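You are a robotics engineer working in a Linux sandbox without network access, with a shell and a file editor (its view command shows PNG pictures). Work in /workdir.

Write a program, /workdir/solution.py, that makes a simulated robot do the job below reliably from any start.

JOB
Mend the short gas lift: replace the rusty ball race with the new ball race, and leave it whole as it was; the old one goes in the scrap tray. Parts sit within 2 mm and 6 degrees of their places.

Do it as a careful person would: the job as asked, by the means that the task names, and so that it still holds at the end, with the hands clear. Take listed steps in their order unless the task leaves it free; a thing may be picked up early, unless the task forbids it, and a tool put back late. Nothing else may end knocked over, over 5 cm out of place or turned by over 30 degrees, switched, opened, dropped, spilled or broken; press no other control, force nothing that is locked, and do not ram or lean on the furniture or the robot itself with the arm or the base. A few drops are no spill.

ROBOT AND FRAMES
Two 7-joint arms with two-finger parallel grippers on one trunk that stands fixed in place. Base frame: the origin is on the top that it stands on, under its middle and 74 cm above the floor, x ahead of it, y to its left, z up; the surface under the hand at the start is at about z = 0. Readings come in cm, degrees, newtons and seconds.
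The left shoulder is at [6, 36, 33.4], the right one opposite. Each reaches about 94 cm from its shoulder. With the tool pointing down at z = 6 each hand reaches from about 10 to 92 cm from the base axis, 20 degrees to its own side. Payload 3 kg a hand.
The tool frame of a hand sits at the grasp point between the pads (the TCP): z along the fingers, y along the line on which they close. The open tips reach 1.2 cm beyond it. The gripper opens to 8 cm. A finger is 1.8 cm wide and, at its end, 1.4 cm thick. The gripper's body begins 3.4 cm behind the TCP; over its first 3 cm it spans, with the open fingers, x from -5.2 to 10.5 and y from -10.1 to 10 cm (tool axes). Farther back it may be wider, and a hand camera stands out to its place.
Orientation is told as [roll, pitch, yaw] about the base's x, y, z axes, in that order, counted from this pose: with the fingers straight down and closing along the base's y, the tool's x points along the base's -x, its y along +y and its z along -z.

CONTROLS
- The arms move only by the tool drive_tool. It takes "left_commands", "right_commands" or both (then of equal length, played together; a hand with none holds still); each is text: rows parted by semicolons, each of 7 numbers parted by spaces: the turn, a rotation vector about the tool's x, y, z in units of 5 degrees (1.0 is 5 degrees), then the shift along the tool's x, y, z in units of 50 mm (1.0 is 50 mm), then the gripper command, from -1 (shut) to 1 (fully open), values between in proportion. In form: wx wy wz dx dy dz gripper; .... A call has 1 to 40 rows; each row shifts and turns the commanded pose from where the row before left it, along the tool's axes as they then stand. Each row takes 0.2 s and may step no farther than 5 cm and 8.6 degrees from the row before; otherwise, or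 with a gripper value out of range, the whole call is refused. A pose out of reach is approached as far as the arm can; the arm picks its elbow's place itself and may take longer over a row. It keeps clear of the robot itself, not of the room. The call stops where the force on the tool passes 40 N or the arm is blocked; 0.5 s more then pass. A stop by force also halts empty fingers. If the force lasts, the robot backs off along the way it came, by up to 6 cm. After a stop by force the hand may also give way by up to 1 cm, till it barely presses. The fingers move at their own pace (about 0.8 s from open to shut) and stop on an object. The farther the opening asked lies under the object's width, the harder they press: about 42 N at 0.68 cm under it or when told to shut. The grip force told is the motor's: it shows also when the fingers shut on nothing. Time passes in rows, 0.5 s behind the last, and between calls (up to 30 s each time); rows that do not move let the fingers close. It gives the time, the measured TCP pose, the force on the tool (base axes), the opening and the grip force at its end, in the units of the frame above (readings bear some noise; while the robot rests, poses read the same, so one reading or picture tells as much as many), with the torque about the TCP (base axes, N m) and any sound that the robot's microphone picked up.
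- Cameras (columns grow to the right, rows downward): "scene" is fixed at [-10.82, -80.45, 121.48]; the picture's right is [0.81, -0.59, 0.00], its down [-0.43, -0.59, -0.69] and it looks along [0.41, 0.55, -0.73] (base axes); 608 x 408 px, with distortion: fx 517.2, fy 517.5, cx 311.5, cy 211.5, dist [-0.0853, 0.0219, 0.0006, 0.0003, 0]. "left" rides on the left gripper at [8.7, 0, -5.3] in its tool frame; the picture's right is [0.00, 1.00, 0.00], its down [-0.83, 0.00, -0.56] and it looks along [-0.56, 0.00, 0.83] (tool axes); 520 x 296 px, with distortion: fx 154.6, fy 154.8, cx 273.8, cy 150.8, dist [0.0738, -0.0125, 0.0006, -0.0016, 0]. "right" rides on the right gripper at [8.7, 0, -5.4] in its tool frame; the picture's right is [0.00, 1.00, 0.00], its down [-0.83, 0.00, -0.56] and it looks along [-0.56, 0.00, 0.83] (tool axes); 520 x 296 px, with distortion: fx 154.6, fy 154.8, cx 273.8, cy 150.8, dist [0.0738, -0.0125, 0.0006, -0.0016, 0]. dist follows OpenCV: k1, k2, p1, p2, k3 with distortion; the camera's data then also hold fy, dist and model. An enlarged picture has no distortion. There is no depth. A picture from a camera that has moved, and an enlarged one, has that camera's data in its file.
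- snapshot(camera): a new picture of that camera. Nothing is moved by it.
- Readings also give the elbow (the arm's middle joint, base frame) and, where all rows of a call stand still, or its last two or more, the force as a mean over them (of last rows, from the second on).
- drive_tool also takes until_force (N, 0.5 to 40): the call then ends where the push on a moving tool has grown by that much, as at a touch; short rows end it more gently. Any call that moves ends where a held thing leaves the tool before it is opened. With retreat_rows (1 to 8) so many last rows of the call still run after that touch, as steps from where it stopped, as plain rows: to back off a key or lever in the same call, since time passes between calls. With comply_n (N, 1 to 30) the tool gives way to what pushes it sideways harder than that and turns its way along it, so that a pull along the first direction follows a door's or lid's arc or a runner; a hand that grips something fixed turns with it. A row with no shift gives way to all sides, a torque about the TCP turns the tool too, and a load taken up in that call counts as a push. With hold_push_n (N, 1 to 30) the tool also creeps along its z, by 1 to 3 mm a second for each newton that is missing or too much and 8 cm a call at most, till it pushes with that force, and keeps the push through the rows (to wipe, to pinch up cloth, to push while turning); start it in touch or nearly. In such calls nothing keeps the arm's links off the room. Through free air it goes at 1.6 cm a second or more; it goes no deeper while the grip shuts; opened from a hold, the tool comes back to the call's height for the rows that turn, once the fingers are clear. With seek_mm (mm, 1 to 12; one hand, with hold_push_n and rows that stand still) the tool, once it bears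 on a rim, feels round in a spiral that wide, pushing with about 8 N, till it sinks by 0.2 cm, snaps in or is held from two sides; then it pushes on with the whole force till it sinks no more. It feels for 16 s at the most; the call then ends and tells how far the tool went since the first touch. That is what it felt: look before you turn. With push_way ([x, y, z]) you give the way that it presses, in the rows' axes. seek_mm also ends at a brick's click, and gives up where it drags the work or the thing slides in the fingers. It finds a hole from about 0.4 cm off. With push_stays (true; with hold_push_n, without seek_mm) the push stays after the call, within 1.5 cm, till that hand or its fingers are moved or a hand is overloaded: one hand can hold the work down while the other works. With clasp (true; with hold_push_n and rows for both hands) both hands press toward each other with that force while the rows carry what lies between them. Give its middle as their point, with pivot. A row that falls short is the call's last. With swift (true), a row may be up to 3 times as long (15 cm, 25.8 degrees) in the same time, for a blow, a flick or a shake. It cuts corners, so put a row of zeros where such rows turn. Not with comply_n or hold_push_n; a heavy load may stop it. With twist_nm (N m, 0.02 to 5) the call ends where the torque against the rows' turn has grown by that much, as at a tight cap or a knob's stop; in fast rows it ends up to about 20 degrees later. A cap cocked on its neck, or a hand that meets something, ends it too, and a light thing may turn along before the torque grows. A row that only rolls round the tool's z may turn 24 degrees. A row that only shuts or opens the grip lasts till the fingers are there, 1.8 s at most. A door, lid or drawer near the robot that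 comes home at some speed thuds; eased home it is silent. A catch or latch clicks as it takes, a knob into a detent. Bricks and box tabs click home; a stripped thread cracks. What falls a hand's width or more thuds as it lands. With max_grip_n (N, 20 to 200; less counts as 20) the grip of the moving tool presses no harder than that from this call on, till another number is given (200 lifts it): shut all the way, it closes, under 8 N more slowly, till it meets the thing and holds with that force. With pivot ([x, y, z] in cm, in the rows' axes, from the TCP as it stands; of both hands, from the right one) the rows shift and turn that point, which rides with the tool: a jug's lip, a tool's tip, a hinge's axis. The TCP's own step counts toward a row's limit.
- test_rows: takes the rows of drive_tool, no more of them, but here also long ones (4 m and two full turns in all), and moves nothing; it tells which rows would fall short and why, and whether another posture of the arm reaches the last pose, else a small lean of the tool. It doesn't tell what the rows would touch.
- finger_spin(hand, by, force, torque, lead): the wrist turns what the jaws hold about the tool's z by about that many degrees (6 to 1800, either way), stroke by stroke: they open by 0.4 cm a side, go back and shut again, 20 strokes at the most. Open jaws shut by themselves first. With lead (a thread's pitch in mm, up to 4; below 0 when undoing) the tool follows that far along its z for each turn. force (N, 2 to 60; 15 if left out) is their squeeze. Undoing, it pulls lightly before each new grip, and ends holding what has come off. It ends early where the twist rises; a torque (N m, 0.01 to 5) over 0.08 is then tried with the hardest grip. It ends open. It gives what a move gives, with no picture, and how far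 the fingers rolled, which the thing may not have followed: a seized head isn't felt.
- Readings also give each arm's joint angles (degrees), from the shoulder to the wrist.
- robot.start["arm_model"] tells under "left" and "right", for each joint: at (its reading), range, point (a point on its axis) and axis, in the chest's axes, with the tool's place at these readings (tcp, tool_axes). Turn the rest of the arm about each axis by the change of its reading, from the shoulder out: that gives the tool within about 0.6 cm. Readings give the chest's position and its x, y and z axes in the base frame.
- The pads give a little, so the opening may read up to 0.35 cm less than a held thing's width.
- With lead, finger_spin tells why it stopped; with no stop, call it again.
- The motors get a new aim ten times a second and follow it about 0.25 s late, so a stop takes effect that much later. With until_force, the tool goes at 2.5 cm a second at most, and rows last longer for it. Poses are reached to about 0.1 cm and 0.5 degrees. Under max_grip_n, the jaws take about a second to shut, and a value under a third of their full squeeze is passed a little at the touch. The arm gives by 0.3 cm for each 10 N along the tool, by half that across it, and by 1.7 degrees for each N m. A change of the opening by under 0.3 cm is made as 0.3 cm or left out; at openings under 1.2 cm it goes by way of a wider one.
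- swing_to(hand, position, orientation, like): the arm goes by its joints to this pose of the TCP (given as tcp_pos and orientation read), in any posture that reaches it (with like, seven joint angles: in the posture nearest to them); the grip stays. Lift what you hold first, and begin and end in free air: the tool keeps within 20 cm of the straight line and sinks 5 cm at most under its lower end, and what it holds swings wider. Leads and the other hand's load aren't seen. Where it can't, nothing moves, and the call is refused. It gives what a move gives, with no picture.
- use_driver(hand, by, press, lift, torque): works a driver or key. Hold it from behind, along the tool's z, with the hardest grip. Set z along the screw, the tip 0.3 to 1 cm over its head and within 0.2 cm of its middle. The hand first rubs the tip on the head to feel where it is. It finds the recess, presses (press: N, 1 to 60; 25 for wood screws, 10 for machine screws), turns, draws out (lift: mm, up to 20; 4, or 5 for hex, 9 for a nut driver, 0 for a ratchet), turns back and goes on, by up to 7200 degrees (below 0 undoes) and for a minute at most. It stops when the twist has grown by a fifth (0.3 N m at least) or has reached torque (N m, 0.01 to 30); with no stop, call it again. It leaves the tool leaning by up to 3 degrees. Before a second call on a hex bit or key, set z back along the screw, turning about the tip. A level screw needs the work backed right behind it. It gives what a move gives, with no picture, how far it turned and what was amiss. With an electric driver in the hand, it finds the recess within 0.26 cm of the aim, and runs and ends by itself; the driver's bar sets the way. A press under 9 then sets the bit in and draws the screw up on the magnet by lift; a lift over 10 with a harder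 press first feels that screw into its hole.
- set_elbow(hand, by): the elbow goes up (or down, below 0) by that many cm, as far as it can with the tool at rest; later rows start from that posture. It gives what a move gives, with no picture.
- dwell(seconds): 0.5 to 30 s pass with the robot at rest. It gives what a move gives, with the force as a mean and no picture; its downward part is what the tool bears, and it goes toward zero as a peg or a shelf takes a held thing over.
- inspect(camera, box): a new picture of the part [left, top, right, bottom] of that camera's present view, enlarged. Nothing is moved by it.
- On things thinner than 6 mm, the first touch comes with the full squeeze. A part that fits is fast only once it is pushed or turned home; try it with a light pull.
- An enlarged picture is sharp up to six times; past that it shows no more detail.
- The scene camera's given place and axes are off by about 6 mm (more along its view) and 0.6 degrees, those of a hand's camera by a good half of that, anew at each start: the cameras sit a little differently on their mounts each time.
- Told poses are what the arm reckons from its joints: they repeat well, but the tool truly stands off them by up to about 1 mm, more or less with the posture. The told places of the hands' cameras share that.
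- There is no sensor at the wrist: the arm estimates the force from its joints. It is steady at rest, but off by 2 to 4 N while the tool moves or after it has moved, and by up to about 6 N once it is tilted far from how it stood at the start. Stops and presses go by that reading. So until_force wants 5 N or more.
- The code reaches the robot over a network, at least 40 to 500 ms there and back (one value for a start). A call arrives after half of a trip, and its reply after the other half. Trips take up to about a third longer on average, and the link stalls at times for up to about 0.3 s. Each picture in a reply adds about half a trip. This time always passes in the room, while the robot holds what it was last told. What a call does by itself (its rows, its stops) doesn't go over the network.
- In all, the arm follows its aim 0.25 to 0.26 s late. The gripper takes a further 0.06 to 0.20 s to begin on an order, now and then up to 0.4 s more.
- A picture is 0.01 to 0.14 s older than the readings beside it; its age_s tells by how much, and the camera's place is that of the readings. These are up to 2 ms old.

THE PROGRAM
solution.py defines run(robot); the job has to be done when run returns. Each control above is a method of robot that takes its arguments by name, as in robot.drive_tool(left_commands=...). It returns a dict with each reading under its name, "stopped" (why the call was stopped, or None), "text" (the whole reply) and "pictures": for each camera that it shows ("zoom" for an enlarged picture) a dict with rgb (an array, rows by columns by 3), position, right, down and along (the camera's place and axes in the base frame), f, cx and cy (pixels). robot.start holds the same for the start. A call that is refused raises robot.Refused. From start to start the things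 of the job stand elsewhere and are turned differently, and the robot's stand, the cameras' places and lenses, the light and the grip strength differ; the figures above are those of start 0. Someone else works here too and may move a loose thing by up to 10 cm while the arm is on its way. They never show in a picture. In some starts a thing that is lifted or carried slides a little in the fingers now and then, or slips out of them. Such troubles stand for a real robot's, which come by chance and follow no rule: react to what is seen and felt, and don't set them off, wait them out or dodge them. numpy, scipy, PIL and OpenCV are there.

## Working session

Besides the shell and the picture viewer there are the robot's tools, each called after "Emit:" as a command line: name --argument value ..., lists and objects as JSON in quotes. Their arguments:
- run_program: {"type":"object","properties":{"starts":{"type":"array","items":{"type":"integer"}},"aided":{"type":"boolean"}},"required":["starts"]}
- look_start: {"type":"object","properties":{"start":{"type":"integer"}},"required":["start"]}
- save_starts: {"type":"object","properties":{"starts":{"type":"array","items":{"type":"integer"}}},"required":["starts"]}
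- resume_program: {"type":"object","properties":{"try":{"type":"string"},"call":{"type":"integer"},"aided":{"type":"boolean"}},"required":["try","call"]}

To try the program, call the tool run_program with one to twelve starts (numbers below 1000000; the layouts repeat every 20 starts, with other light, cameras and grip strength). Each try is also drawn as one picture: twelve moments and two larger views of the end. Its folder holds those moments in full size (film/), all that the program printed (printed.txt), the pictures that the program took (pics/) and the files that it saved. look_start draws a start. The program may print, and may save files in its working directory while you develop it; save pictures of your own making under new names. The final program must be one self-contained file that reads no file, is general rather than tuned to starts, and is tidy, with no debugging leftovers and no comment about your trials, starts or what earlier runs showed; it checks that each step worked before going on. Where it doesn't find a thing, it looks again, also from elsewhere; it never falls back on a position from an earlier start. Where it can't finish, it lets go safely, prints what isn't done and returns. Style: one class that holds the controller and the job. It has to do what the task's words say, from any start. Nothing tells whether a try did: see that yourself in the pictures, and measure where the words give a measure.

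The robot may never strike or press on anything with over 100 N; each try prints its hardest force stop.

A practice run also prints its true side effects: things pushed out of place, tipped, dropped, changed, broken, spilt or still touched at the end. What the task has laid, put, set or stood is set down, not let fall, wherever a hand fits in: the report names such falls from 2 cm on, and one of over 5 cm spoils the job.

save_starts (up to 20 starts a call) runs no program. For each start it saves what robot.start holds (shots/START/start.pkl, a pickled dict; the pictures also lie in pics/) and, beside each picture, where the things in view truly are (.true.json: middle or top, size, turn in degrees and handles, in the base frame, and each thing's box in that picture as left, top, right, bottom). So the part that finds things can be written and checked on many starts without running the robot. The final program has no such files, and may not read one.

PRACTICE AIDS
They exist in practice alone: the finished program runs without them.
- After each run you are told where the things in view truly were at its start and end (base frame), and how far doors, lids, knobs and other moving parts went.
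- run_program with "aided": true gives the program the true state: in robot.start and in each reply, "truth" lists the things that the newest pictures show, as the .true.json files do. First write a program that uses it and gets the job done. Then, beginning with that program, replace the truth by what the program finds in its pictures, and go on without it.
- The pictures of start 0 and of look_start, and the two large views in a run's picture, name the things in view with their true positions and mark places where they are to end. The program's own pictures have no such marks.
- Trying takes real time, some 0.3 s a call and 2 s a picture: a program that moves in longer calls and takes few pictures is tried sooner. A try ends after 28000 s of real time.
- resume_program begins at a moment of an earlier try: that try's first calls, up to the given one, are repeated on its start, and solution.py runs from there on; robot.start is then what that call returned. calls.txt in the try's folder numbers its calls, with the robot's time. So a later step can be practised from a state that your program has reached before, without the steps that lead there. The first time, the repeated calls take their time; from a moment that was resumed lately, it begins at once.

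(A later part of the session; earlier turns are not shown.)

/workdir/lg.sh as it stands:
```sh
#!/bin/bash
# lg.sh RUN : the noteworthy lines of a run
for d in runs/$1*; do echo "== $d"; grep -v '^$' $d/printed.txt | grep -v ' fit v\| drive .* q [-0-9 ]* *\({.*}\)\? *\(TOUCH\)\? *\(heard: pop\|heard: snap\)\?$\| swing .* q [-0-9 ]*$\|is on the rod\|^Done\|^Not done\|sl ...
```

Emit:
run_program --starts '[280,282,285,287,288,290,291,293,294,295,297,314]' --aided true

```text
start 280: the program ran to its end; ended at 531 s after 282 calls; force stops 0; side effects: none; picture: runs/042_start280/film.png
truly, at the start (base frame, cm): new ball race middle [24.0, -9.0, 2.0], turned -90.0 degrees; outer tube middle [32.0, -22.0, 15.5], turned -90.0 degrees; nylon washer middle [32.0, -22.0, 20.6], turned -90.0 degrees; end washer middle [32.0, -22.0, 21.0], turned -90.0 degrees; retaining cap middle [32.0, -22.0, 22.0], turned -90.0 degrees; lift scrap top [35.0, 0.0, 1.3], turned -90.0 degrees
truly, at the end (base frame, cm): rusty ball race middle [35.3, 0.0, 1.6], turned -111.0 degrees; lift scrap top [35.0, 0.0, 1.3], turned -90.0 degrees; scrap tray middle [35.0, 0.0, 2.2], turned -90.0 degrees

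start 282: the program ran to its end; ended at 401 s after 282 calls; force stops 0; side effects: none; picture: runs/042_start282/film.png
truly, at the start (base frame, cm): new ball race middle [24.0, -9.0, 2.0], turned -90.0 degrees; outer tube middle [32.0, -22.0, 15.5], turned -90.0 degrees; nylon washer middle [32.0, -22.0, 20.6], turned -90.0 degrees; end washer middle [32.0, -22.0, 21.0], turned -90.0 degrees; retaining cap middle [32.0, -22.0, 22.0], turned -90.0 degrees; lift scrap top [35.0, 0.0, 1.3], turned -90.0 degrees
truly, at the end (base frame, cm): outer tube middle [32.0, -22.0, 15.5], turned -90.0 degrees; nylon washer middle [32.0, -22.1, 20.6], turned -118.0 degrees; end washer middle [32.0, -22.0, 21.0], turned -102.0 degrees; retaining cap middle [32.0, -22.0, 22.0], turned -90.0 degrees; rusty ball race middle [35.4, -0.1, 1.6], turned -90.0 degrees; lift scrap top [35.0, 0.0, 1.3], turned -90.0 degrees; scrap tray middle [35.0, 0.0, 2.2], turned -90.0 degrees

start 285: the program ran to its end; ended at 440 s after 306 calls; force stops 0; side effects: none; picture: runs/042_start285/film.png
truly, at the start (base frame, cm): outer tube middle [32.0, -17.0, 15.5], turned -90.0 degrees; nylon washer middle [32.0, -17.0, 20.6], turned -90.0 degrees; end washer middle [32.0, -17.0, 21.0], turned -90.0 degrees; retaining cap middle [32.0, -17.0, 22.0], turned -90.0 degrees; lift scrap top [35.0, 5.0, 1.3], turned -90.0 degrees; gas lift leaflet middle [58.9, -12.1, 13.3], turned -92.0 degrees
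truly, at the end (base frame, cm): outer tube middle [32.1, -17.0, 15.5], turned -90.0 degrees; nylon washer middle [32.1, -17.0, 20.6], turned -83.0 degrees; end washer middle [32.0, -17.0, 21.0], turned -90.0 degrees; retaining cap middle [32.0, -17.0, 22.0], turned -106.0 degrees; rusty ball race middle [35.6, 4.9, 1.6], turned -90.0 degrees; lift scrap top [35.0, 5.0, 1.3], turned -90.0 degrees; scrap tray middle [35.0, 5.0, 2.2], turned -90.0 degrees; teal t-shirt middle [14.2, -93.0, 5.1], its own corners (two of the hem, then the upper outer ends) [[16.9, -83.4, 0.2], [15.1, -88.2, 0.1], [4.6, -83.3, 1.3], [9.5, -84.9, 0.5]], the middle of its top edge [14.5, -96.5, 9.0], 12% lying open

start 287: the program ran to its end; ended at 409 s after 285 calls; force stops 0; side effects: none; picture: runs/042_start287/film.png
truly, at the start (base frame, cm): outer tube middle [32.0, -17.0, 15.5], turned -90.0 degrees; nylon washer middle [32.0, -17.0, 20.6], turned -90.0 degrees; end washer middle [32.0, -17.0, 21.0], turned -90.0 degrees; retaining cap middle [32.0, -17.0, 22.0], turned -90.0 degrees; lift scrap top [35.0, 5.0, 1.3], turned -90.0 degrees; gas lift leaflet middle [57.9, -27.4, 13.3], turned -89.0 degrees
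truly, at the end (base frame, cm): outer tube middle [32.1, -17.0, 15.5], turned -90.0 degrees; nylon washer middle [32.1, -17.0, 20.6], turned -67.0 degrees; end washer middle [32.0, -17.0, 21.0], turned -90.0 degrees; retaining cap middle [32.0, -17.0, 22.0], turned -90.0 degrees; rusty ball race middle [35.4, 5.0, 1.6], turned -90.0 degrees; lift scrap top [35.0, 5.0, 1.3], turned -90.0 degrees; scrap tray middle [35.0, 5.0, 2.2], turned -90.0 degrees; teal t-shirt middle [14.2, -93.0, 5.1], its own corners (two of the hem, then the upper outer ends) [[16.9, -83.4, 0.2], [15.1, -88.2, 0.1], [4.6, -83.3, 1.3], [9.5, -84.9, 0.5]], the middle of its top edge [14.5, -96.5, 9.0], 12% lying open

start 288: the program ran to its end; ended at 453 s after 290 calls; force stops 0; side effects: none; picture: runs/042_start288/film.png
truly, at the start (base frame, cm): new ball race middle [24.0, -9.0, 2.0], turned -90.0 degrees; outer tube middle [32.0, -22.0, 15.5], turned -90.0 degrees; nylon washer middle [32.0, -22.0, 20.6], turned -90.0 degrees; end washer middle [32.0, -22.0, 21.0], turned -90.0 degrees; retaining cap middle [32.0, -22.0, 22.0], turned -90.0 degrees; lift scrap top [26.8, 0.0, 1.3], turned -8.0 degrees; gas lift leaflet middle [58.3, -15.5, 13.3], turned -89.0 degrees
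truly, at the end (base frame, cm): outer tube middle [32.0, -22.1, 15.5], turned -90.0 degrees; nylon washer middle [32.0, -22.0, 20.6], turned -93.0 degrees; end washer middle [32.0, -22.0, 21.0], turned -90.0 degrees; retaining cap middle [32.0, -22.0, 22.0], turned -90.0 degrees; rusty ball race middle [26.7, -0.5, 1.6], turned -165.0 degrees; lift scrap top [26.8, 0.0, 1.3], turned -8.0 degrees; scrap tray middle [26.8, 0.0, 2.2], turned -8.0 degrees

start 290: the program ran to its end; ended at 664 s after 367 calls; force stops 0; side effects: none; picture: runs/042_start290/film.png
truly, at the start (base frame, cm): new ball race middle [24.0, -4.0, 2.0], turned -90.0 degrees; outer tube middle [32.0, -17.0, 15.5], turned -90.0 degrees; nylon washer middle [32.0, -17.0, 20.6], turned -90.0 degrees; end washer middle [32.0, -17.0, 21.0], turned -90.0 degrees; retaining cap middle [32.0, -17.0, 22.0], turned -90.0 degrees; lift scrap top [35.0, 5.0, 1.3], turned -90.0 degrees; gas lift leaflet middle [59.6, -26.5, 13.3], turned -87.0 degrees
truly, at the end (base frame, cm): new ball race middle [32.0, -17.0, 19.6], turned -44.0 degrees; outer tube middle [32.0, -17.1, 15.5], turned 98.0 degrees; nylon washer middle [32.0, -17.0, 20.6], turned -92.0 degrees; end washer middle [31.9, -17.0, 21.0], turned -95.0 degrees; retaining cap middle [32.0, -17.0, 22.0], turned -90.0 degrees; rusty ball race middle [35.6, 4.9, 1.6], turned -90.0 degrees; lift scrap top [35.0, 5.0, 1.3], turned -90.0 degrees; scrap tray middle [35.0, 5.0, 2.2], turned -90.0 degrees; teal t-shirt middle [14.2, -93.0, 5.1], its own corners (two of the hem, then the upper outer ends) [[16.9, -83.4, 0.2], [15.0, -88.2, 0.1], [4.6, -83.3, 1.3], [9.5, -84.9, 0.5]], the middle of its top edge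 [14.4, -96.5, 9.0], 12% lying open

start 291: the program ran to its end; ended at 432 s after 282 calls; force stops 0; side effects: none; picture: runs/042_start291/film.png
truly, at the start (base frame, cm): new ball race middle [24.0, -9.0, 2.0], turned -90.0 degrees; outer tube middle [32.0, -22.0, 15.5], turned -90.0 degrees; nylon washer middle [32.0, -22.0, 20.6], turned -90.0 degrees; end washer middle [32.0, -22.0, 21.0], turned -90.0 degrees; retaining cap middle [32.0, -22.0, 22.0], turned -90.0 degrees; lift scrap top [35.0, 0.0, 1.3], turned -90.0 degrees
truly, at the end (base frame, cm): outer tube middle [32.1, -22.0, 15.5], turned -90.0 degrees; nylon washer middle [32.0, -22.0, 20.6], turned -90.0 degrees; end washer middle [32.0, -22.0, 21.0], turned -90.0 degrees; retaining cap middle [32.0, -22.0, 22.0], turned -90.0 degrees; rusty ball race middle [35.3, 0.0, 1.6], turned -91.0 degrees; lift scrap top [35.0, 0.0, 1.3], turned -90.0 degrees; scrap tray middle [35.0, 0.0, 2.2], turned -90.0 degrees

start 293: the program ran to its end; ended at 400 s after 283 calls; force stops 0; side effects: none; picture: runs/042_start293/film.png
truly, at the start (base frame, cm): new ball race middle [24.0, -9.0, 2.0], turned -90.0 degrees; outer tube middle [32.0, -22.0, 15.5], turned -90.0 degrees; nylon washer middle [32.0, -22.0, 20.6], turned -90.0 degrees; end washer middle [32.0, -22.0, 21.0], turned -90.0 degrees; retaining cap middle [32.0, -22.0, 22.0], turned -90.0 degrees; lift scrap top [35.0, 0.0, 1.3], turned -90.0 degrees
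truly, at the end (base frame, cm): new ball race middle [32.0, -22.0, 19.6], turned -90.0 degrees; outer tube middle [32.0, -22.0, 15.5], turned -90.0 degrees; nylon washer middle [32.0, -22.0, 20.6], turned -90.0 degrees; end washer middle [32.0, -22.0, 21.0], turned -90.0 degrees; retaining cap middle [32.0, -22.0, 22.0], turned -107.0 degrees; rusty ball race middle [35.5, -0.1, 1.6], turned -90.0 degrees; lift scrap top [35.0, 0.0, 1.3], turned -90.0 degrees; scrap tray middle [35.0, 0.0, 2.2], turned -90.0 degrees

start 294: the program ran to its end; ended at 437 s after 284 calls; force stops 0; side effects: none; picture: runs/042_start294/film.png
truly, at the start (base frame, cm): new ball race middle [24.0, 1.0, 2.0], turned -90.0 degrees; outer tube middle [32.0, -12.0, 15.5], turned -90.0 degrees; nylon washer middle [32.0, -12.0, 20.6], turned -90.0 degrees; end washer middle [32.0, -12.0, 21.0], turned -90.0 degrees; retaining cap middle [32.0, -12.0, 22.0], turned -90.0 degrees; lift scrap top [32.9, 4.1, 1.3], turned -98.0 degrees
truly, at the end (base frame, cm): outer tube middle [32.0, -12.0, 15.5], turned -90.0 degrees; nylon washer middle [32.0, -12.0, 20.6], turned -92.0 degrees; end washer middle [32.0, -12.0, 21.0], turned -90.0 degrees; retaining cap middle [32.0, -12.0, 22.0], turned -90.0 degrees; rusty ball race middle [33.4, 4.0, 1.6], turned -89.0 degrees; lift scrap top [32.9, 4.1, 1.3], turned -98.0 degrees; scrap tray middle [32.9, 4.1, 2.2], turned -98.0 degrees; clamped gas spring middle [32.0, -12.0, 11.6], turned -90.0 degrees; teal t-shirt middle [14.2, -88.0, 5.1], its own corners (two of the hem, then the upper outer ends) [[16.9, -78.4, 0.2], [15.0, -83.2, 0.1], [4.6, -78.3, 1.3], [9.5, -79.9, 0.5]], the middle of its top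 edge [14.4, -91.5, 9.0], 12% lying open

start 295: the program ran to its end; ended at 489 s after 285 calls; force stops 0; side effects: none; picture: runs/042_start295/film.png
truly, at the start (base frame, cm): new ball race middle [24.0, -4.0, 2.0], turned -90.0 degrees; outer tube middle [32.0, -17.0, 15.5], turned -90.0 degrees; nylon washer middle [32.0, -17.0, 20.6], turned -90.0 degrees; end washer middle [32.0, -17.0, 21.0], turned -90.0 degrees; retaining cap middle [32.0, -17.0, 22.0], turned -90.0 degrees; lift scrap top [24.9, 5.7, 1.3], turned 81.0 degrees
truly, at the end (base frame, cm): outer tube middle [32.0, -17.0, 15.5], turned -90.0 degrees; rusty ball race middle [24.8, 5.8, 1.6], turned -89.0 degrees; lift scrap top [24.9, 5.7, 1.3], turned 81.0 degrees; scrap tray middle [24.9, 5.7, 2.2], turned 81.0 degrees; teal t-shirt middle [14.2, -93.0, 5.1], its own corners (two of the hem, then the upper outer ends) [[16.9, -83.4, 0.2], [15.0, -88.2, 0.1], [4.6, -83.3, 1.3], [9.5, -84.9, 0.5]], the middle of its top edge [14.4, -96.5, 9.0], 12% lying open

start 297: the program ran to its end; ended at 461 s after 286 calls; force stops 0; side effects: none; picture: runs/042_start297/film.png
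truly, at the start (base frame, cm): new ball race middle [24.0, -9.0, 2.0], turned -90.0 degrees; outer tube middle [32.0, -22.0, 15.5], turned -90.0 degrees; nylon washer middle [32.0, -22.0, 20.6], turned -90.0 degrees; end washer middle [32.0, -22.0, 21.0], turned -90.0 degrees; retaining cap middle [32.0, -22.0, 22.0], turned -90.0 degrees; lift scrap top [35.0, 0.0, 1.3], turned -90.0 degrees; gas lift leaflet middle [59.9, -24.5, 13.3], turned -85.0 degrees; clamped gas spring middle [32.0, -22.0, 11.6], turned -90.0 degrees
truly, at the end (base frame, cm): new ball race middle [32.0, -22.0, 19.6], turned -91.0 degrees; outer tube middle [32.0, -22.0, 15.5], turned -90.0 degrees; nylon washer middle [32.0, -22.0, 20.6], turned -90.0 degrees; end washer middle [32.0, -22.0, 21.0], turned -91.0 degrees; retaining cap middle [32.0, -22.0, 22.0], turned -88.0 degrees; rusty ball race middle [35.5, -0.1, 1.6], turned -89.0 degrees; lift scrap top [35.0, -0.1, 1.3], turned -90.0 degrees; scrap tray middle [35.0, -0.1, 2.2], turned -90.0 degrees

start 314: the program ran to its end; ended at 396 s after 282 calls; force stops 0; side effects: none; picture: runs/042_start314/film.png
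truly, at the start (base frame, cm): new ball race middle [24.0, 1.0, 2.0], turned -90.0 degrees; outer tube middle [32.0, -12.0, 15.5], turned -90.0 degrees; nylon washer middle [32.0, -12.0, 20.6], turned -90.0 degrees; end washer middle [32.0, -12.0, 21.0], turned -90.0 degrees; retaining cap middle [32.0, -12.0, 22.0], turned -90.0 degrees; lift scrap top [32.9, 4.1, 1.3], turned -98.0 degrees
truly, at the end (base frame, cm): outer tube middle [32.0, -12.0, 15.5], turned -90.0 degrees; nylon washer middle [32.0, -12.1, 20.6], turned -92.0 degrees; end washer middle [32.0, -12.1, 21.0], turned -90.0 degrees; retaining cap middle [32.0, -12.0, 22.0], turned -90.0 degrees; rusty ball race middle [33.4, 4.0, 1.6], turned -89.0 degrees; lift scrap top [32.9, 4.1, 1.3], turned -98.0 degrees; scrap tray middle [32.9, 4.1, 2.2], turned -98.0 degrees; clamped gas spring middle [32.0, -12.0, 11.6], turned -90.0 degrees; teal t-shirt middle [14.2, -88.0, 5.1], its own corners (two of the hem, then the upper outer ends) [[16.9, -78.4, 0.2], [15.0, -83.2, 0.1], [4.6, -78.3, 1.3], [9.5, -79.9, 0.5]], the middle of its top edge [14.4, -91.5, 9.0], 12% lying open
```

```bash
cd /workdir && ./lg.sh 042 | sed "s/array(//g; s/  */ /g" | cut -c1-150; for d in runs/042*; do echo $d $(grep "fit v.*outer tube .* \[.*\] \[" $d/printed.txt | head -1 | awk '{print $6,$7,$8,$9}'); done
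```

```text
== runs/042_start280
== runs/042_start282
== runs/042_start285
t=286.3 scan v057 outer tube 0.4 [40.6 27.5 5.9] [0. 0. 1.] 4.2s
== runs/042_start287
== runs/042_start288
== runs/042_start290
t=346.3 #205 drive [41.6, 21.12, 26.81] [0.1, 0.1, -0.1] F [1.7, -0.8, 0.5] w 1.1 q 22 -24 0 153 0 50 22 the held thing left the tool heard: thud
t=347.3 SWEEP
t=363.4 scan v057 outer tube 0.35 [53.6 21.1 3.3] [1. 0. 0.] 3.1s
t=374.3 ROOM None at [54.9 20.9 1.9]
t=419.0 scan v063 outer tube 0.53 [47.1 30.8 3.3] [1. 0. 0.] 3.9s
t=429.4 ROOM None at [47.6 30.7 2.1]
== runs/042_start291
== runs/042_start293
t=31.8 #28 drive [25.49, -2.03, 7.14] [0.1, 0.0, 0.1] F [-2.6, 0.4, -1.0] w 0.0 q 62 13 1 151 -1 16 64 the held thing left the tool
== runs/042_start294
== runs/042_start295
== runs/042_start297
t=415.0 scan v070 retaining cap 0.7 [20.8 -6. 1.5] [0. 0. 1.] 0.0s
== runs/042_start314
runs/042_start280
runs/042_start282
runs/042_start285
runs/042_start287
runs/042_start288
runs/042_start290
runs/042_start291
runs/042_start293
runs/042_start294
runs/042_start295
runs/042_start297
runs/042_start314
```

```bash
cd /workdir && ls && wc -l job.py && for s in 280 295; do grep -n -i -E "done|stopping|slip" runs/042_start$s/printed.txt | tail -8; echo; done
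```

```text
a1.py
ana.py
dbg.py
e1.py
e10.py
e11.py
e12.py
e2.py
e3.py
e4.py
e5.py
e6.py
e7.py
e8.py
e9.py
findcall.py
job.py
job0.py
job_v1.py
job_v2.py
job_v3.py
lg.sh
lib.py
merits.py
mk.sh
mont.py
mounts.pkl
mounts2.pkl
off.py
p5.py
p6.py
pics
runs
sh.sh
shots
sol_stress3.py
solution.py
start0
stress.py
stress2.py
stress3.py
t1.py
t10.py
t11.py
t12.py
t13.py
t14.py
t15.py
t16.py
t17.py
t18.py
t19.py
t2.py
t20.py
t21.py
t22.py
t3.py
t4.py
t5.py
t6.py
t7.py
t8.py
t9.py
tr.py
v
vis.py
1152 job.py
13:Done: find the lift, the new race and the tray.
129:Done: take the lift apart.
143:Done: put the rusty race in the scrap tray.
284:Done: put the lift together with the new race.
285:Done: press the cap home.
289:Done: check that the rusty race is still in the tray.

13:Done: find the lift, the new race and the tray.
131:Done: take the lift apart.
144:Done: put the rusty race in the scrap tray.
291:Done: put the lift together with the new race.
292:Done: press the cap home.
297:Done: check that the rusty race is still in the tray.
```

View /workdir/runs/042_start280/film.png

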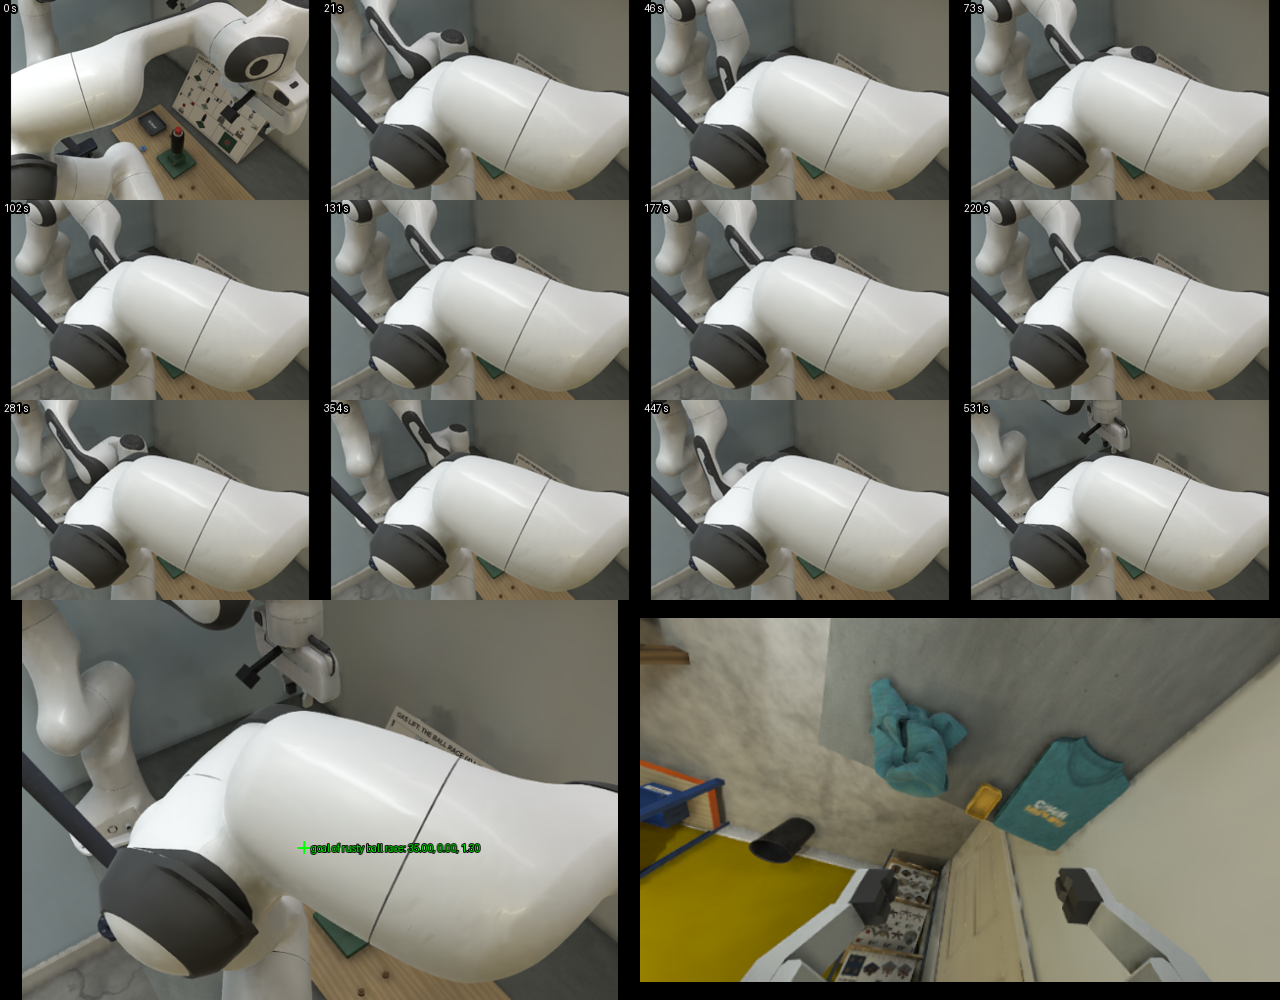

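View /workdir/runs/042_start295/film.png

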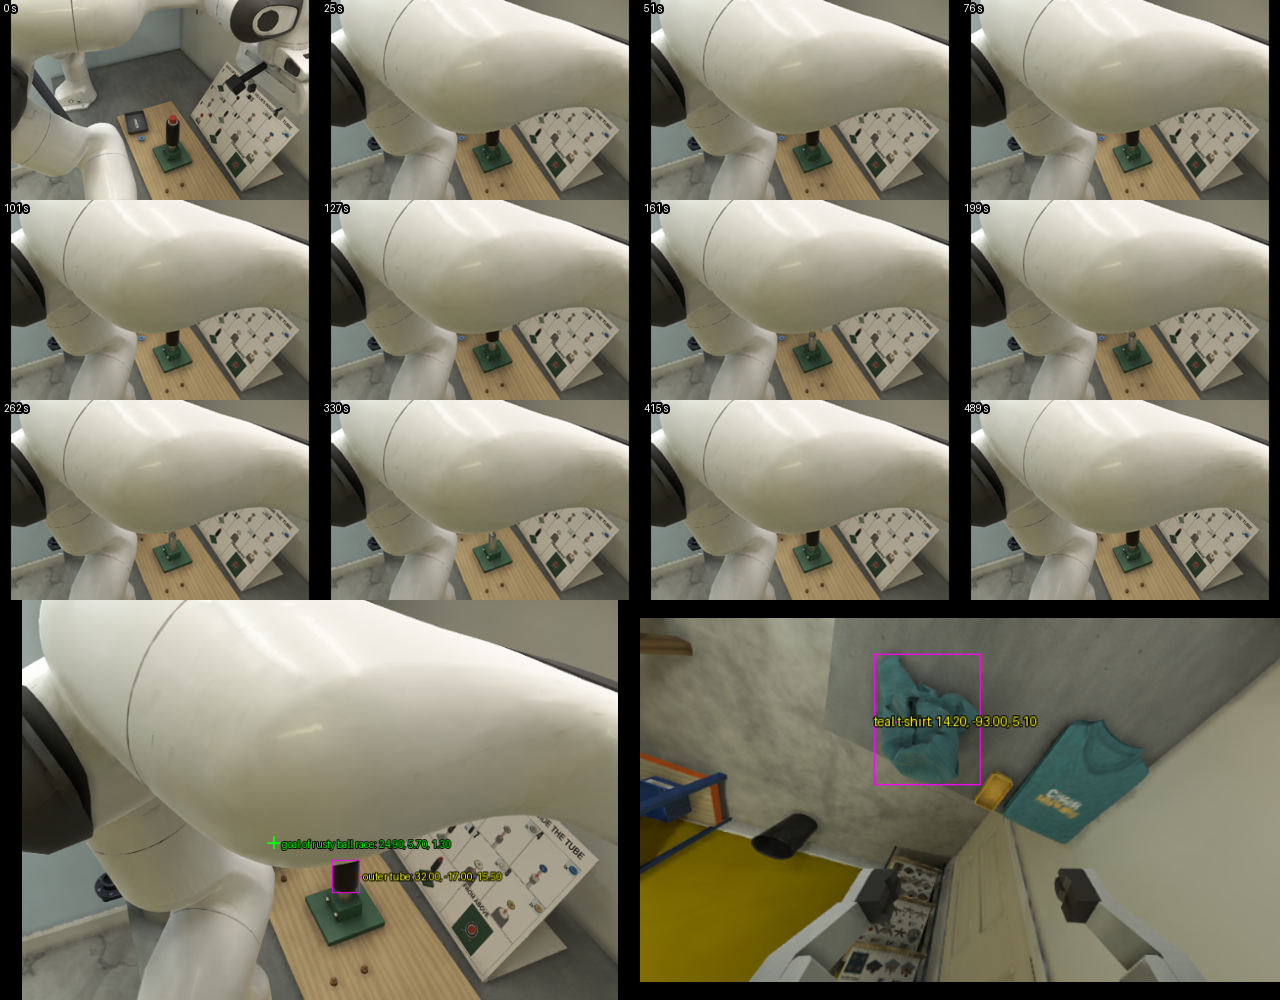

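```bash
cd /workdir && sed -n 1,420p job.py
```

```text
"""Mends the short gas lift by swapping its rusty ball race for the new one.

The left hand takes the lift apart from the top, parks the parts on the kit's board,
puts the rusty race in the scrap tray and builds the lift up again on the new race.
Things are found by fitting their known outlines to the hand camera's pictures.
Lengths are in cm, angles in degrees and forces in newtons.
"""

from collections import namedtuple
from itertools import product
from types import SimpleNamespace

import cv2
import numpy as np
from scipy.optimize import least_squares
from scipy.spatial.transform import Rotation

UP = np.array([0.0, 0.0, 1.0])
DOWNWARD = np.diag([-1.0, 1.0, -1.0])  # the tool's axes, as columns, with the fingers down
TIP = 1.2  # from the TCP to the fingertips
FINGER_WIDTH = 1.8
ROW_TIME = 0.2
JOINT_MARGINS = np.array([6, 6, 6, 3, 6, 6, 15])
OPEN_SPACE = np.array([60.0, 38.0])  # up to this x and y the hand can turn freely between the walls
RIGHT_HAND_REST = {"position": [24.0, -84.0, 48.0], "orientation": [0.0, 0.0, -60.0]}
LOOKOUTS = np.array([(26, -6), (28, 12), (27, -24), (44, -22), (44, -2), (44, 16), (40, 38),
                     (60, 38), (58, 12)], float)
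LOOKOUT_HEIGHT = 44.0
RING_PLACE, TUBE_PLACE = (-6, 20, 0), (8, 36, 0)  # where parts are best parked, from the lift
CELL = 0.5  # of the map of the bench
BENCH = np.stack(np.meshgrid(np.arange(0, 80, CELL), np.arange(-80, 80, CELL), indexing="ij"), -1)

# Points on the hand, in the tool's axes: its housing, the box behind it, the camera and the flange.
HAND_BODY = np.array([*product((-2.2, 0, 2.2), np.linspace(-10.2, 10.2, 15), (-3.4,)),
                      *product((-3.1, 3.1), np.linspace(-10.2, 10.2, 15), (-9,)),
                      *product((-5.2, -3.8), (-1.7, 0, 1.7), (-4.7, -8.4)),
                      *product((8, 9.8), (-1.5, 0, 1.5), (-4.8,)),
                      *product((5, 7, 9, 11.2), (-1.5, 0, 1.5), (-7,)),
                      *product((-4.5, 0, 4.5), (-4, -2, 0, 2, 4, 6.5, 9), (-11.2, -16))])

# Edges of a finger pad as the hand camera sees them: tool axes, y counted from the jaw's face.
PAD_EDGES = (((1.09, 0.81, -0.59), (1.09, 0.81, 0.61)),
             ((0.99, 0.68, -0.69), (-0.47, 0.68, -0.69)),
             ((-0.57, 0.08, -0.69), (-0.57, 0.6, -0.69)))

# Colours: lowest and highest log brightness, log red over green and log blue over green.
RED = ((3.2, 0.45, -0.4), (5.3, 1.5, 0.15))
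BLUE = ((3.3, -1.0, 0.08), (5.6, -0.1, 0.8))
RUST = ((3.0, 0.17, -0.65), (5.0, 0.66, -0.12))
BRASS = ((3.9, -0.08, -0.75), (5.6, 0.22, -0.25))
GLARE = ((5.1, -0.15, -0.35), (5.6, 0.12, 0.1))
PALE = ((3.9, -0.17, -0.3), (5.6, 0.14, 0.12))
BLACK = ((2.0, -0.2, -0.3), (4.45, 0.17, 0.2))
SLATE = ((3.0, -0.22, -0.17), (5.1, 0.1, 0.3))
WOOD = ((4.5, 0.0, -0.5), (5.6, 0.25, -0.18))

# profile: (radius, height) corners from foot to top; hole: radius of the hole in its top;
# seat: height of its foot over the rod's tip when it is in place;
# grip: height of the fingertips over its foot when it is taken off the rod.
Part = namedtuple("Part", "name profile hole colour seat grip")
RACE_PROFILE = ((1.25, 0.075), (1.25, 0.425))
LOWER_WASHER = Part("lower thrust washer", ((1.25, 0), (1.25, 0.3)), 0.45, PALE, -3.2, 0.09)
OLD_RACE = Part("rusty ball race", ((1.25, 0.075), (1.25, 0.4), (1.22, 0.425)), 0, RUST, -2.9, 0.15)
NEW_RACE = Part("new ball race", RACE_PROFILE, 0.45, BLUE, -2.9, 0.15)
UPPER_WASHER = LOWER_WASHER._replace(name="upper thrust washer", seat=-2.4)
TUBE = Part("outer tube", ((2.5, 0), (2.48, 6), (2.32, 9.7), (2.15, 10)), 0.47, BLACK, -11.8, 7.9)
NYLON_WASHER = Part("nylon washer", ((1.7, 0), (1.7, 0.3)), 0.45, PALE, -1.8, 0.06)
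END_WASHER = Part("end washer", ((1.4, 0), (1.4, 0.4)), 0.45, BRASS + GLARE, -1.5, 0.12)
CAP = Part("retaining cap", ((1.2, 0), (1.2, 1.37), (1.07, 1.5)), 0, RED, -1.03, 0.2)
TRAY = Part("scrap tray", ((6, 0), (6, 2.5)), 0, SLATE, None, None)
TRAY_WIDTH = 9.0
TRAY_FLOOR = 0.4
LIFT_HEIGHT = 21.4  # from the board to the rod's tip
CLAMP_RADIUS, CLAMP_HEIGHT = 3.5, 6.1  # of the block that holds the lift, over the board
BOARD_AHEAD = 15.0  # the board ends within this distance ahead of the lift
BULKY = (TUBE, TRAY)
OVER_RACE = [UPPER_WASHER, TUBE, NYLON_WASHER, END_WASHER, CAP]
WORN = [LOWER_WASHER, OLD_RACE] + OVER_RACE
MENDED = [LOWER_WASHER, NEW_RACE] + OVER_RACE


class GasLiftJob:
    """Drives the robot, reads its pictures and does the job."""

    def __init__(self, robot):
        self.robot = robot
        self.readings = dict(robot.start)
        self.aim, self.aim_axes = self.tool_pose()
        self.opening = 8.0
        self.mount_turn, self.mount_shift = np.eye(3), np.zeros(3)
        self.rod_tip = None
        self.rod_sightings = []
        self.places = {}  # the last seen pose of each thing that is off the rod
        self.held = None
        self.failed_poses = []  # where picking up or putting down has not worked
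        self.scrapped = self.snapped = False
        self.floor = self.relief = None  # heights of the bench, bare and with what stands on it

    # ------------------------------------------------------------------ arm

    def call(self, control, **arguments):
        reply = getattr(self.robot, control)(**arguments)
        self.readings.update(reply)
        self.snapped |= "snap" in reply["text"]
        return reply

    @staticmethod
    def pose_in(readings):
        turn = Rotation.from_euler("xyz", readings["left_orientation"], degrees=True)
        return np.array(readings["left_tcp_pos"], float), turn.as_matrix() @ DOWNWARD

    def tool_pose(self):
        return self.pose_in(self.readings)

    def drive(self, rows, **options):
        """Plays rows, each a turn and a shift in the tool's axes."""
        grip = self.opening / 4 - 1
        text = ";".join(" ".join(f"{value:.5f}" for value in (*np.divide(row, 5), grip))
                        for row in rows)
        reply = self.call("drive_tool", left_commands=text, **options)
        if reply["stopped"]:
            self.aim, self.aim_axes = self.tool_pose()
        return reply

    def move(self, position, speed=8.0, guard=None):
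        """Moves in a straight line; False if it fell short, as at a push of `guard`."""
        options = {"until_force": guard} if guard else {}
        start, axes = self.aim, self.aim_axes
        way = position - start
        count = int(np.linalg.norm(way) / (speed * ROW_TIME)) + 1
        for done in range(0, count, 40):
            rows = [np.r_[0, 0, 0, way @ axes / count]] * min(40, count - done)
            stopped = self.drive(rows, **options)["stopped"]
            if stopped and "row's line" in stopped:
                self.aim = start + way * ((self.aim - start) @ way) / (way @ way)
                self.aim_axes = axes
            if stopped:
                return False
        self.aim = start + way
        if np.linalg.norm(self.tool_pose()[0] - self.aim) < 1.8:
            return True
        self.aim, self.aim_axes = self.tool_pose()
        return False

    def move_to_height(self, height, **options):
        return self.move(np.r_[self.aim[:2], height], **options)

    def set_opening(self, opening):
        self.opening = opening
        self.drive([np.zeros(6)])

    def arm_pose(self, angles):
        """The TCP, the tool's axes and each joint's point and axis at these joint angles."""
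        model = self.robot.start["arm_model"]["left"]
        turn = np.array(self.robot.start["chest axes"]).T
        shift = np.array(self.robot.start["chest position"])
        changes = np.subtract(angles, model["at"])[:, None] * model["axis"]
        steps = Rotation.from_rotvec(changes, degrees=True).as_matrix()
        joints = []
        for step, point, axis in zip(steps, model["point"], model["axis"]):
            joints.append((turn @ point + shift, turn @ axis))
            shift = shift + turn @ (point - step @ point)
            turn = turn @ step
        return turn @ model["tcp"] + shift, turn @ np.array(model["tool_axes"]).T, joints

    def posture(self, position, axes):
        """Elbow-up joint angles for a pose, or None if it is out of reach."""
        def error(angles):
            tcp, tool, _ = self.arm_pose(angles)
            twist = Rotation.from_matrix(tool.T @ axes).as_rotvec()
            return np.r_[tcp - position, 20 * twist, 0.01 * angles[2]]

        model = self.robot.start["arm_model"]["left"]
        low, high = np.transpose(model["range"]) + [JOINT_MARGINS, -JOINT_MARGINS]
        reach = np.subtract(position, model["point"][0])
        heading = -np.degrees(np.arctan2(reach[1], reach[0]))
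        roll = heading + np.degrees(np.arctan2(-axes[0, 1], axes[1, 1]))
        middle = (low[6] + high[6]) / 2
        guess = [heading, 15, 0, 110, 0, 70, (roll - middle + 180) % 360 - 180 + middle]
        fit = least_squares(error, np.clip(guess, low + 1, high - 1), bounds=(low, high), max_nfev=30)
        return fit.x if np.linalg.norm(fit.fun[:6]) < 0.3 and abs(fit.x[2]) < 10 else None

    def swing(self, position, axes=DOWNWARD):
        """Goes by the joints to a pose in free air; False if it did not get there."""
        angles = self.posture(position, axes)
        if angles is None:
            return False
        orientation = Rotation.from_matrix(axes @ DOWNWARD).as_euler("xyz", degrees=True).tolist()
        for preference in ({"like": angles.tolist()}, {}):
            try:
                reply = self.call("swing_to", hand="left", position=[float(value) for value in position],
                                  orientation=orientation, **preference)
            except self.robot.Refused:
                continue
            if reply["stopped"]:
                self.aim, self.aim_axes = self.tool_pose()
            else:
                self.aim, self.aim_axes = np.array(position, float), axes
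            return not reply["stopped"]
        return False

    def stow_right_hand(self):
        angles = self.readings["right_joint angles"]
        if self.call("swing_to", hand="right", like=angles, **RIGHT_HAND_REST)["stopped"]:
            raise RuntimeError("the right hand could not be moved out of the way")

    def travel_height(self, axes):
        """The TCP's height at which the hand passes over the lift, turning to `axes` on the way."""
        hanging = TIP + (self.held.grip if self.held else 0)
        turning = np.abs(axes - self.aim_axes).max() > 0.2 or axes[2, 2] > -0.95
        return self.rod_tip[2] + 3 + hanging + 10 * turning

    def travel(self, point, axes=DOWNWARD):
        """Rises and goes over a point, or as near as the open space allows; False if it fell short."""
        height = self.travel_height(axes)
        risen, target = (np.r_[np.minimum(place[:2], OPEN_SPACE + 20 * np.minimum(tool[:2, 2], 0)), height]
                         for place, tool in ((self.aim, self.aim_axes), (point, axes)))
        if self.aim[2] < height - 0.5:
            if not (self.move_to_height(min(self.aim[2] + 2, height), speed=5) and self.move(risen, speed=15)):
                return False
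        there = np.allclose(target, self.aim, atol=0.25) and np.allclose(axes, self.aim_axes)
        return there or self.swing(target, axes)

    # ------------------------------------------------------------- pictures

    def look(self, centre=None, radius=None):
        """An enlarged picture of a ball of space, or else of all that the hand camera sees."""
        lens = self.robot.start["pictures"]["left"]
        size = np.array(lens["rgb"].shape[1::-1])
        low, high = np.zeros(2), size
        if centre is not None:
            spot = self.in_camera(centre)
            middle = lens["f"] * spot[:2] / spot[2] + [lens["cx"], lens["cy"]]
            half = max(lens["f"] * radius * np.linalg.norm(spot) / spot[2] ** 2, 24)
            low, high = np.clip(middle - half, 0, size - 48), np.clip(middle + half, 48, size)
        box = [int(value) for value in (*low, *high)]
        return self.develop(self.call("inspect", camera="left", box=box)["pictures"]["zoom"])

    def in_camera(self, point):
        """A point in the hand camera's axes, as the hand stands now."""
        lens = self.robot.start["pictures"]["left"]
        (tcp, axes), (first_tcp, first_axes) = self.tool_pose(), self.pose_in(self.robot.start)
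        sight = first_tcp + first_axes @ axes.T @ (point - tcp) - lens["position"]
        return self.mount_turn @ [lens["right"], lens["down"], lens["along"]] @ sight + self.mount_shift

    def develop(self, picture):
        """A picture's true viewpoint with its maps of colour and edges."""
        axes = self.mount_turn @ [picture["right"], picture["down"], picture["along"]]
        rgb = cv2.GaussianBlur(picture["rgb"].astype(np.float32), (0, 0), 1.2)
        red, green, blue = cv2.split(np.log(rgb + 8))
        dx, dy = (cv2.Sobel(rgb, -1, *order, scale=1 / 160) for order in ((1, 0), (0, 1)))
        xx, xy, yy = (dx * dx).sum(2), (dx * dy).sum(2), (dy * dy).sum(2)
        grain = float(np.sqrt(np.median(xx + yy)))
        slants = np.dstack([xx - yy, 2 * xy]) / (xx + yy + (2.5 * grain + 0.02) ** 2)[..., None]
        return SimpleNamespace(
            eye=picture["position"] - self.mount_shift @ axes, axes=axes, f=picture["f"],
            middle=np.array([picture["cx"], picture["cy"]]), size=np.array(red.shape[::-1]),
            colours=np.dstack([(red + green + blue) / 3, red - green, blue - green]),
            gradients=np.dstack([xx, xy, yy]), grain=grain, slants=cv2.GaussianBlur(slants, (0, 0), 2))

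    @staticmethod
    def project(view, points):
        spots = (points - view.eye) @ view.axes.T
        return view.f * spots[..., :2] / np.maximum(spots[..., 2:], 0.1) + view.middle

    def in_frame(self, view, points):
        pixels = self.project(view, points)
        return np.all((pixels > 2) & (pixels < view.size - 3), axis=-1)

    @staticmethod
    def sample(image, pixels):
        """An image's values at a table of pixels; zero outside it."""
        return cv2.remap(image, pixels.astype(np.float32), None, cv2.INTER_LINEAR)

    @staticmethod
    def is_colour(colours, colour):
        return np.any([np.all((colours >= low) & (colours <= high), axis=-1)
                       for low, high in zip(colour[::2], colour[1::2])], axis=0)

    # --------------------------------------------------------------- shapes

    @staticmethod
    def straight_edges(edges, spacing):
        """Points and tangents along straight edges, which are given by their ends."""
        points, tangents = [], []
        for start, end in np.array(edges, float):
            length = np.linalg.norm(end - start)
            points.append(np.linspace(start, end, int(length / spacing) + 1))
            tangents.append(np.tile((end - start) / length, (len(points[-1]), 1)))
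        return np.concatenate(points), np.concatenate(tangents)

    @staticmethod
    def height(part):
        return part.profile[0][1] + part.profile[-1][1]

    @staticmethod
    def width(part):
        return 2 * part.profile[0][0]

    def tray_outline(self, centre, lengthwise, eye):
        """Each tray wall's rim or foot, whichever lies outmost from the eye, and points inside."""
        half = np.array([self.width(TRAY) * lengthwise, TRAY_WIDTH * np.cross(UP, lengthwise)]) / 2
        edges = []
        for out, along in (half, -half, half[::-1], -half[::-1]):
            inward = -out / np.linalg.norm(out)
            levels = (centre + out + 0.15 * inward + 1.2 * UP, centre + out + 0.3 * inward - 1.2 * UP)
            middle = min(levels, key=lambda point: inward @ (point - eye) / (eye - point)[2])
            edges.append((middle - 0.75 * along, middle + 0.75 * along))
        inside = np.array(list(product((-0.7, -0.2, 0.2, 0.7), (-0.6, -0.4, 0.4, 0.6))))
        return *self.straight_edges(edges, 0.4), centre + inside @ half

    def round_outline(self, part, centre, axis, eye):
        """The edges of a round part that show from the eye, and points inside it."""
        first = np.cross(axis, np.eye(3)[np.abs(axis).argmin()])
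        first /= np.linalg.norm(first)
        angles = np.linspace(0, 2 * np.pi, 60, endpoint=False)[:, None]
        out = np.cos(angles) * first + np.sin(angles) * np.cross(axis, first)
        around = np.cross(axis, out)
        foot = centre - self.height(part) / 2 * axis
        (radius, bottom), (_, top) = part.profile[0], part.profile[-1]
        corners = np.array([(0, bottom), *part.profile, (0, top)], float)
        rings = foot + corners[:, :1, None] * out + corners[:, 1:, None] * axis
        steps = np.diff(corners, axis=0)
        facing = [((rise * out - widening * axis) * (eye - ring)).sum(1)
                  for (widening, rise), ring in zip(steps, rings)]
        edges = []
        for index in range(1, len(steps)):
            below, above = facing[index - 1] > 0, facing[index] > 0
            square = abs(steps[index - 1] @ steps[index]) < 0.1
            shows = (below ^ above) | (below & square & (index in (1, len(steps) - 1)))
            edges.append((rings[index][shows], around[shows]))
            if steps[index, 1] > 0.5:
                for k in np.nonzero(above != np.roll(above, 1))[0]:
                    share = facing[index][k] / (facing[index][k] - facing[index][k - 1])
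                    ends = (1 - share) * rings[index:index + 2, k] + share * rings[index:index + 2, k - 1]
                    edges.append(self.straight_edges([ends], radius / 9))
        if part.hole and facing[-1][0] > 0:
            edges.append((foot + top * axis + part.hole * out[::3], around[::3]))
        levels = (0.2, 0.5, 0.9) if top > radius else (1, 1, 1)
        inside = [foot + level * top * axis + share * radius * out[::5]
                  for level, share in zip(levels, (0.5, 0.85, 0.7))]
        return *(np.concatenate(column) for column in zip(*edges)), np.concatenate(inside)

    def shape(self, view, points, tangents, inside):
        """What a picture can show of an outline, with the normals of its edges in the picture."""
        shown = self.in_frame(view, points)
        along = self.project(view, points + 0.01 * tangents) - self.project(view, points)
        normals = along[:, ::-1] * [-1, 1] / (np.linalg.norm(along, axis=1, keepdims=True) + 1e-12)
        return SimpleNamespace(view=view, points=points[shown], normals=normals[shown],
                               inside=inside[self.in_frame(view, inside)])

    def shape_of(self, view, part, centre, axis):
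        if part is TRAY:
            return self.shape(view, *self.tray_outline(centre, axis, view.eye))
        return self.shape(view, *self.round_outline(part, centre, axis, view.eye))

    # -------------------------------------------------------------- fitting

    def likeness(self, shape, colour, shifts):
        """How well a picture's colours and edges agree with a shape at each of many shifts."""
        view, scores = shape.view, np.zeros(len(shifts))
        if len(shape.points) < 20 or len(shape.inside) < 4:
            return scores
        coloured = self.is_colour(view.colours, colour).astype(np.float32)
        nx, ny = shape.normals.T
        slants = np.stack([nx * nx - ny * ny, 2 * nx * ny], 1)
        for batch in np.array_split(np.arange(len(shifts)), len(shifts) // 4000 + 1):
            share = self.sample(coloured, self.project(view, shape.inside + shifts[batch, None])).mean(1)
            batch, share = batch[share > 0.25], share[share > 0.25]
            if len(batch):
                seen = self.sample(view.slants, self.project(view, shape.points + shifts[batch, None]))
                scores[batch] = share * (seen * slants).sum(2).mean(1)
        return scores

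    def nearest_edges(self, shape, pixels, reach):
        """The best edge within reach across the shape at each pixel, and how clear it is."""
        offsets = np.arange(-reach - 1, reach + 1.01, 0.5)
        across = pixels[:, None] + offsets[:, None] * shape.normals[:, None]
        xx, xy, yy = cv2.split(self.sample(shape.view.gradients, across))
        nx, ny = shape.normals[:, :1], shape.normals[:, 1:]
        power = np.maximum(xx * nx * nx + 2 * xy * nx * ny + yy * ny * ny, 0)
        strength, offsets = np.sqrt(power), offsets[1:-1]
        before, here, after = strength[:, :-2], strength[:, 1:-1], strength[:, 2:]
        is_edge = (here >= before) & (here > after) & (power > 0.8 * (xx + yy))[:, 1:-1]
        clarity = is_edge * here / (here + 4 * shape.view.grain + 0.05) * np.exp(-(offsets / reach) ** 2 / 2)
        best = np.arange(len(pixels)), clarity.argmax(1)
        summit = 0.25 * (before - after)[best] / np.minimum((before - 2 * here + after)[best], -1e-9)
        offset = offsets[best[1]] + np.clip(summit, -0.5, 0.5)
        return pixels + offset[:, None] * shape.normals, clarity[best]

    def align(self, shapes, pivot, shift, stiffness, reaches=(6, 3, 2)):
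        """Shifts and turns shapes together onto the edges in their pictures.

        Gives the turn about the pivot, the shift and the share of the edges that were met.
        """
        def pixels(shape, change):
            turn = Rotation.from_rotvec(change[3:], degrees=True)
            return self.project(shape.view, pivot + turn.apply(shape.points - pivot) + change[:3])

        def misses(change):
            return np.concatenate([((pixels(shape, change) - edges) * shape.normals).sum(1)
                                   for shape, (edges, _) in zip(shapes, seen)])

        def error(change):
            miss = np.sqrt(clarity) * misses(change) * 3 / reach
            softened = np.sign(miss) * np.sqrt(np.log1p(miss * miss)) * reach / 3
            return np.r_[softened, stiffness * (change - start)]

        change = start = np.r_[shift, 0, 0, 0]
        for reach in reaches:
            seen = [self.nearest_edges(shape, pixels(shape, change), reach) for shape in shapes]
            clarity = np.concatenate([clear for _, clear in seen])
            change = least_squares(error, change, max_nfev=25).x
        met = np.mean((np.abs(misses(change)) < 1.2) & (clarity > 0.2))
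        return Rotation.from_rotvec(change[3:], degrees=True).as_matrix(), change[:3], met

    def match(self, view, part, guesses, span, rise):
        """The (score, centre, axis) that suit a picture, best first.

        They lie within `span` sideways and `rise` upward of the guessed (centre, axis) pairs.
```

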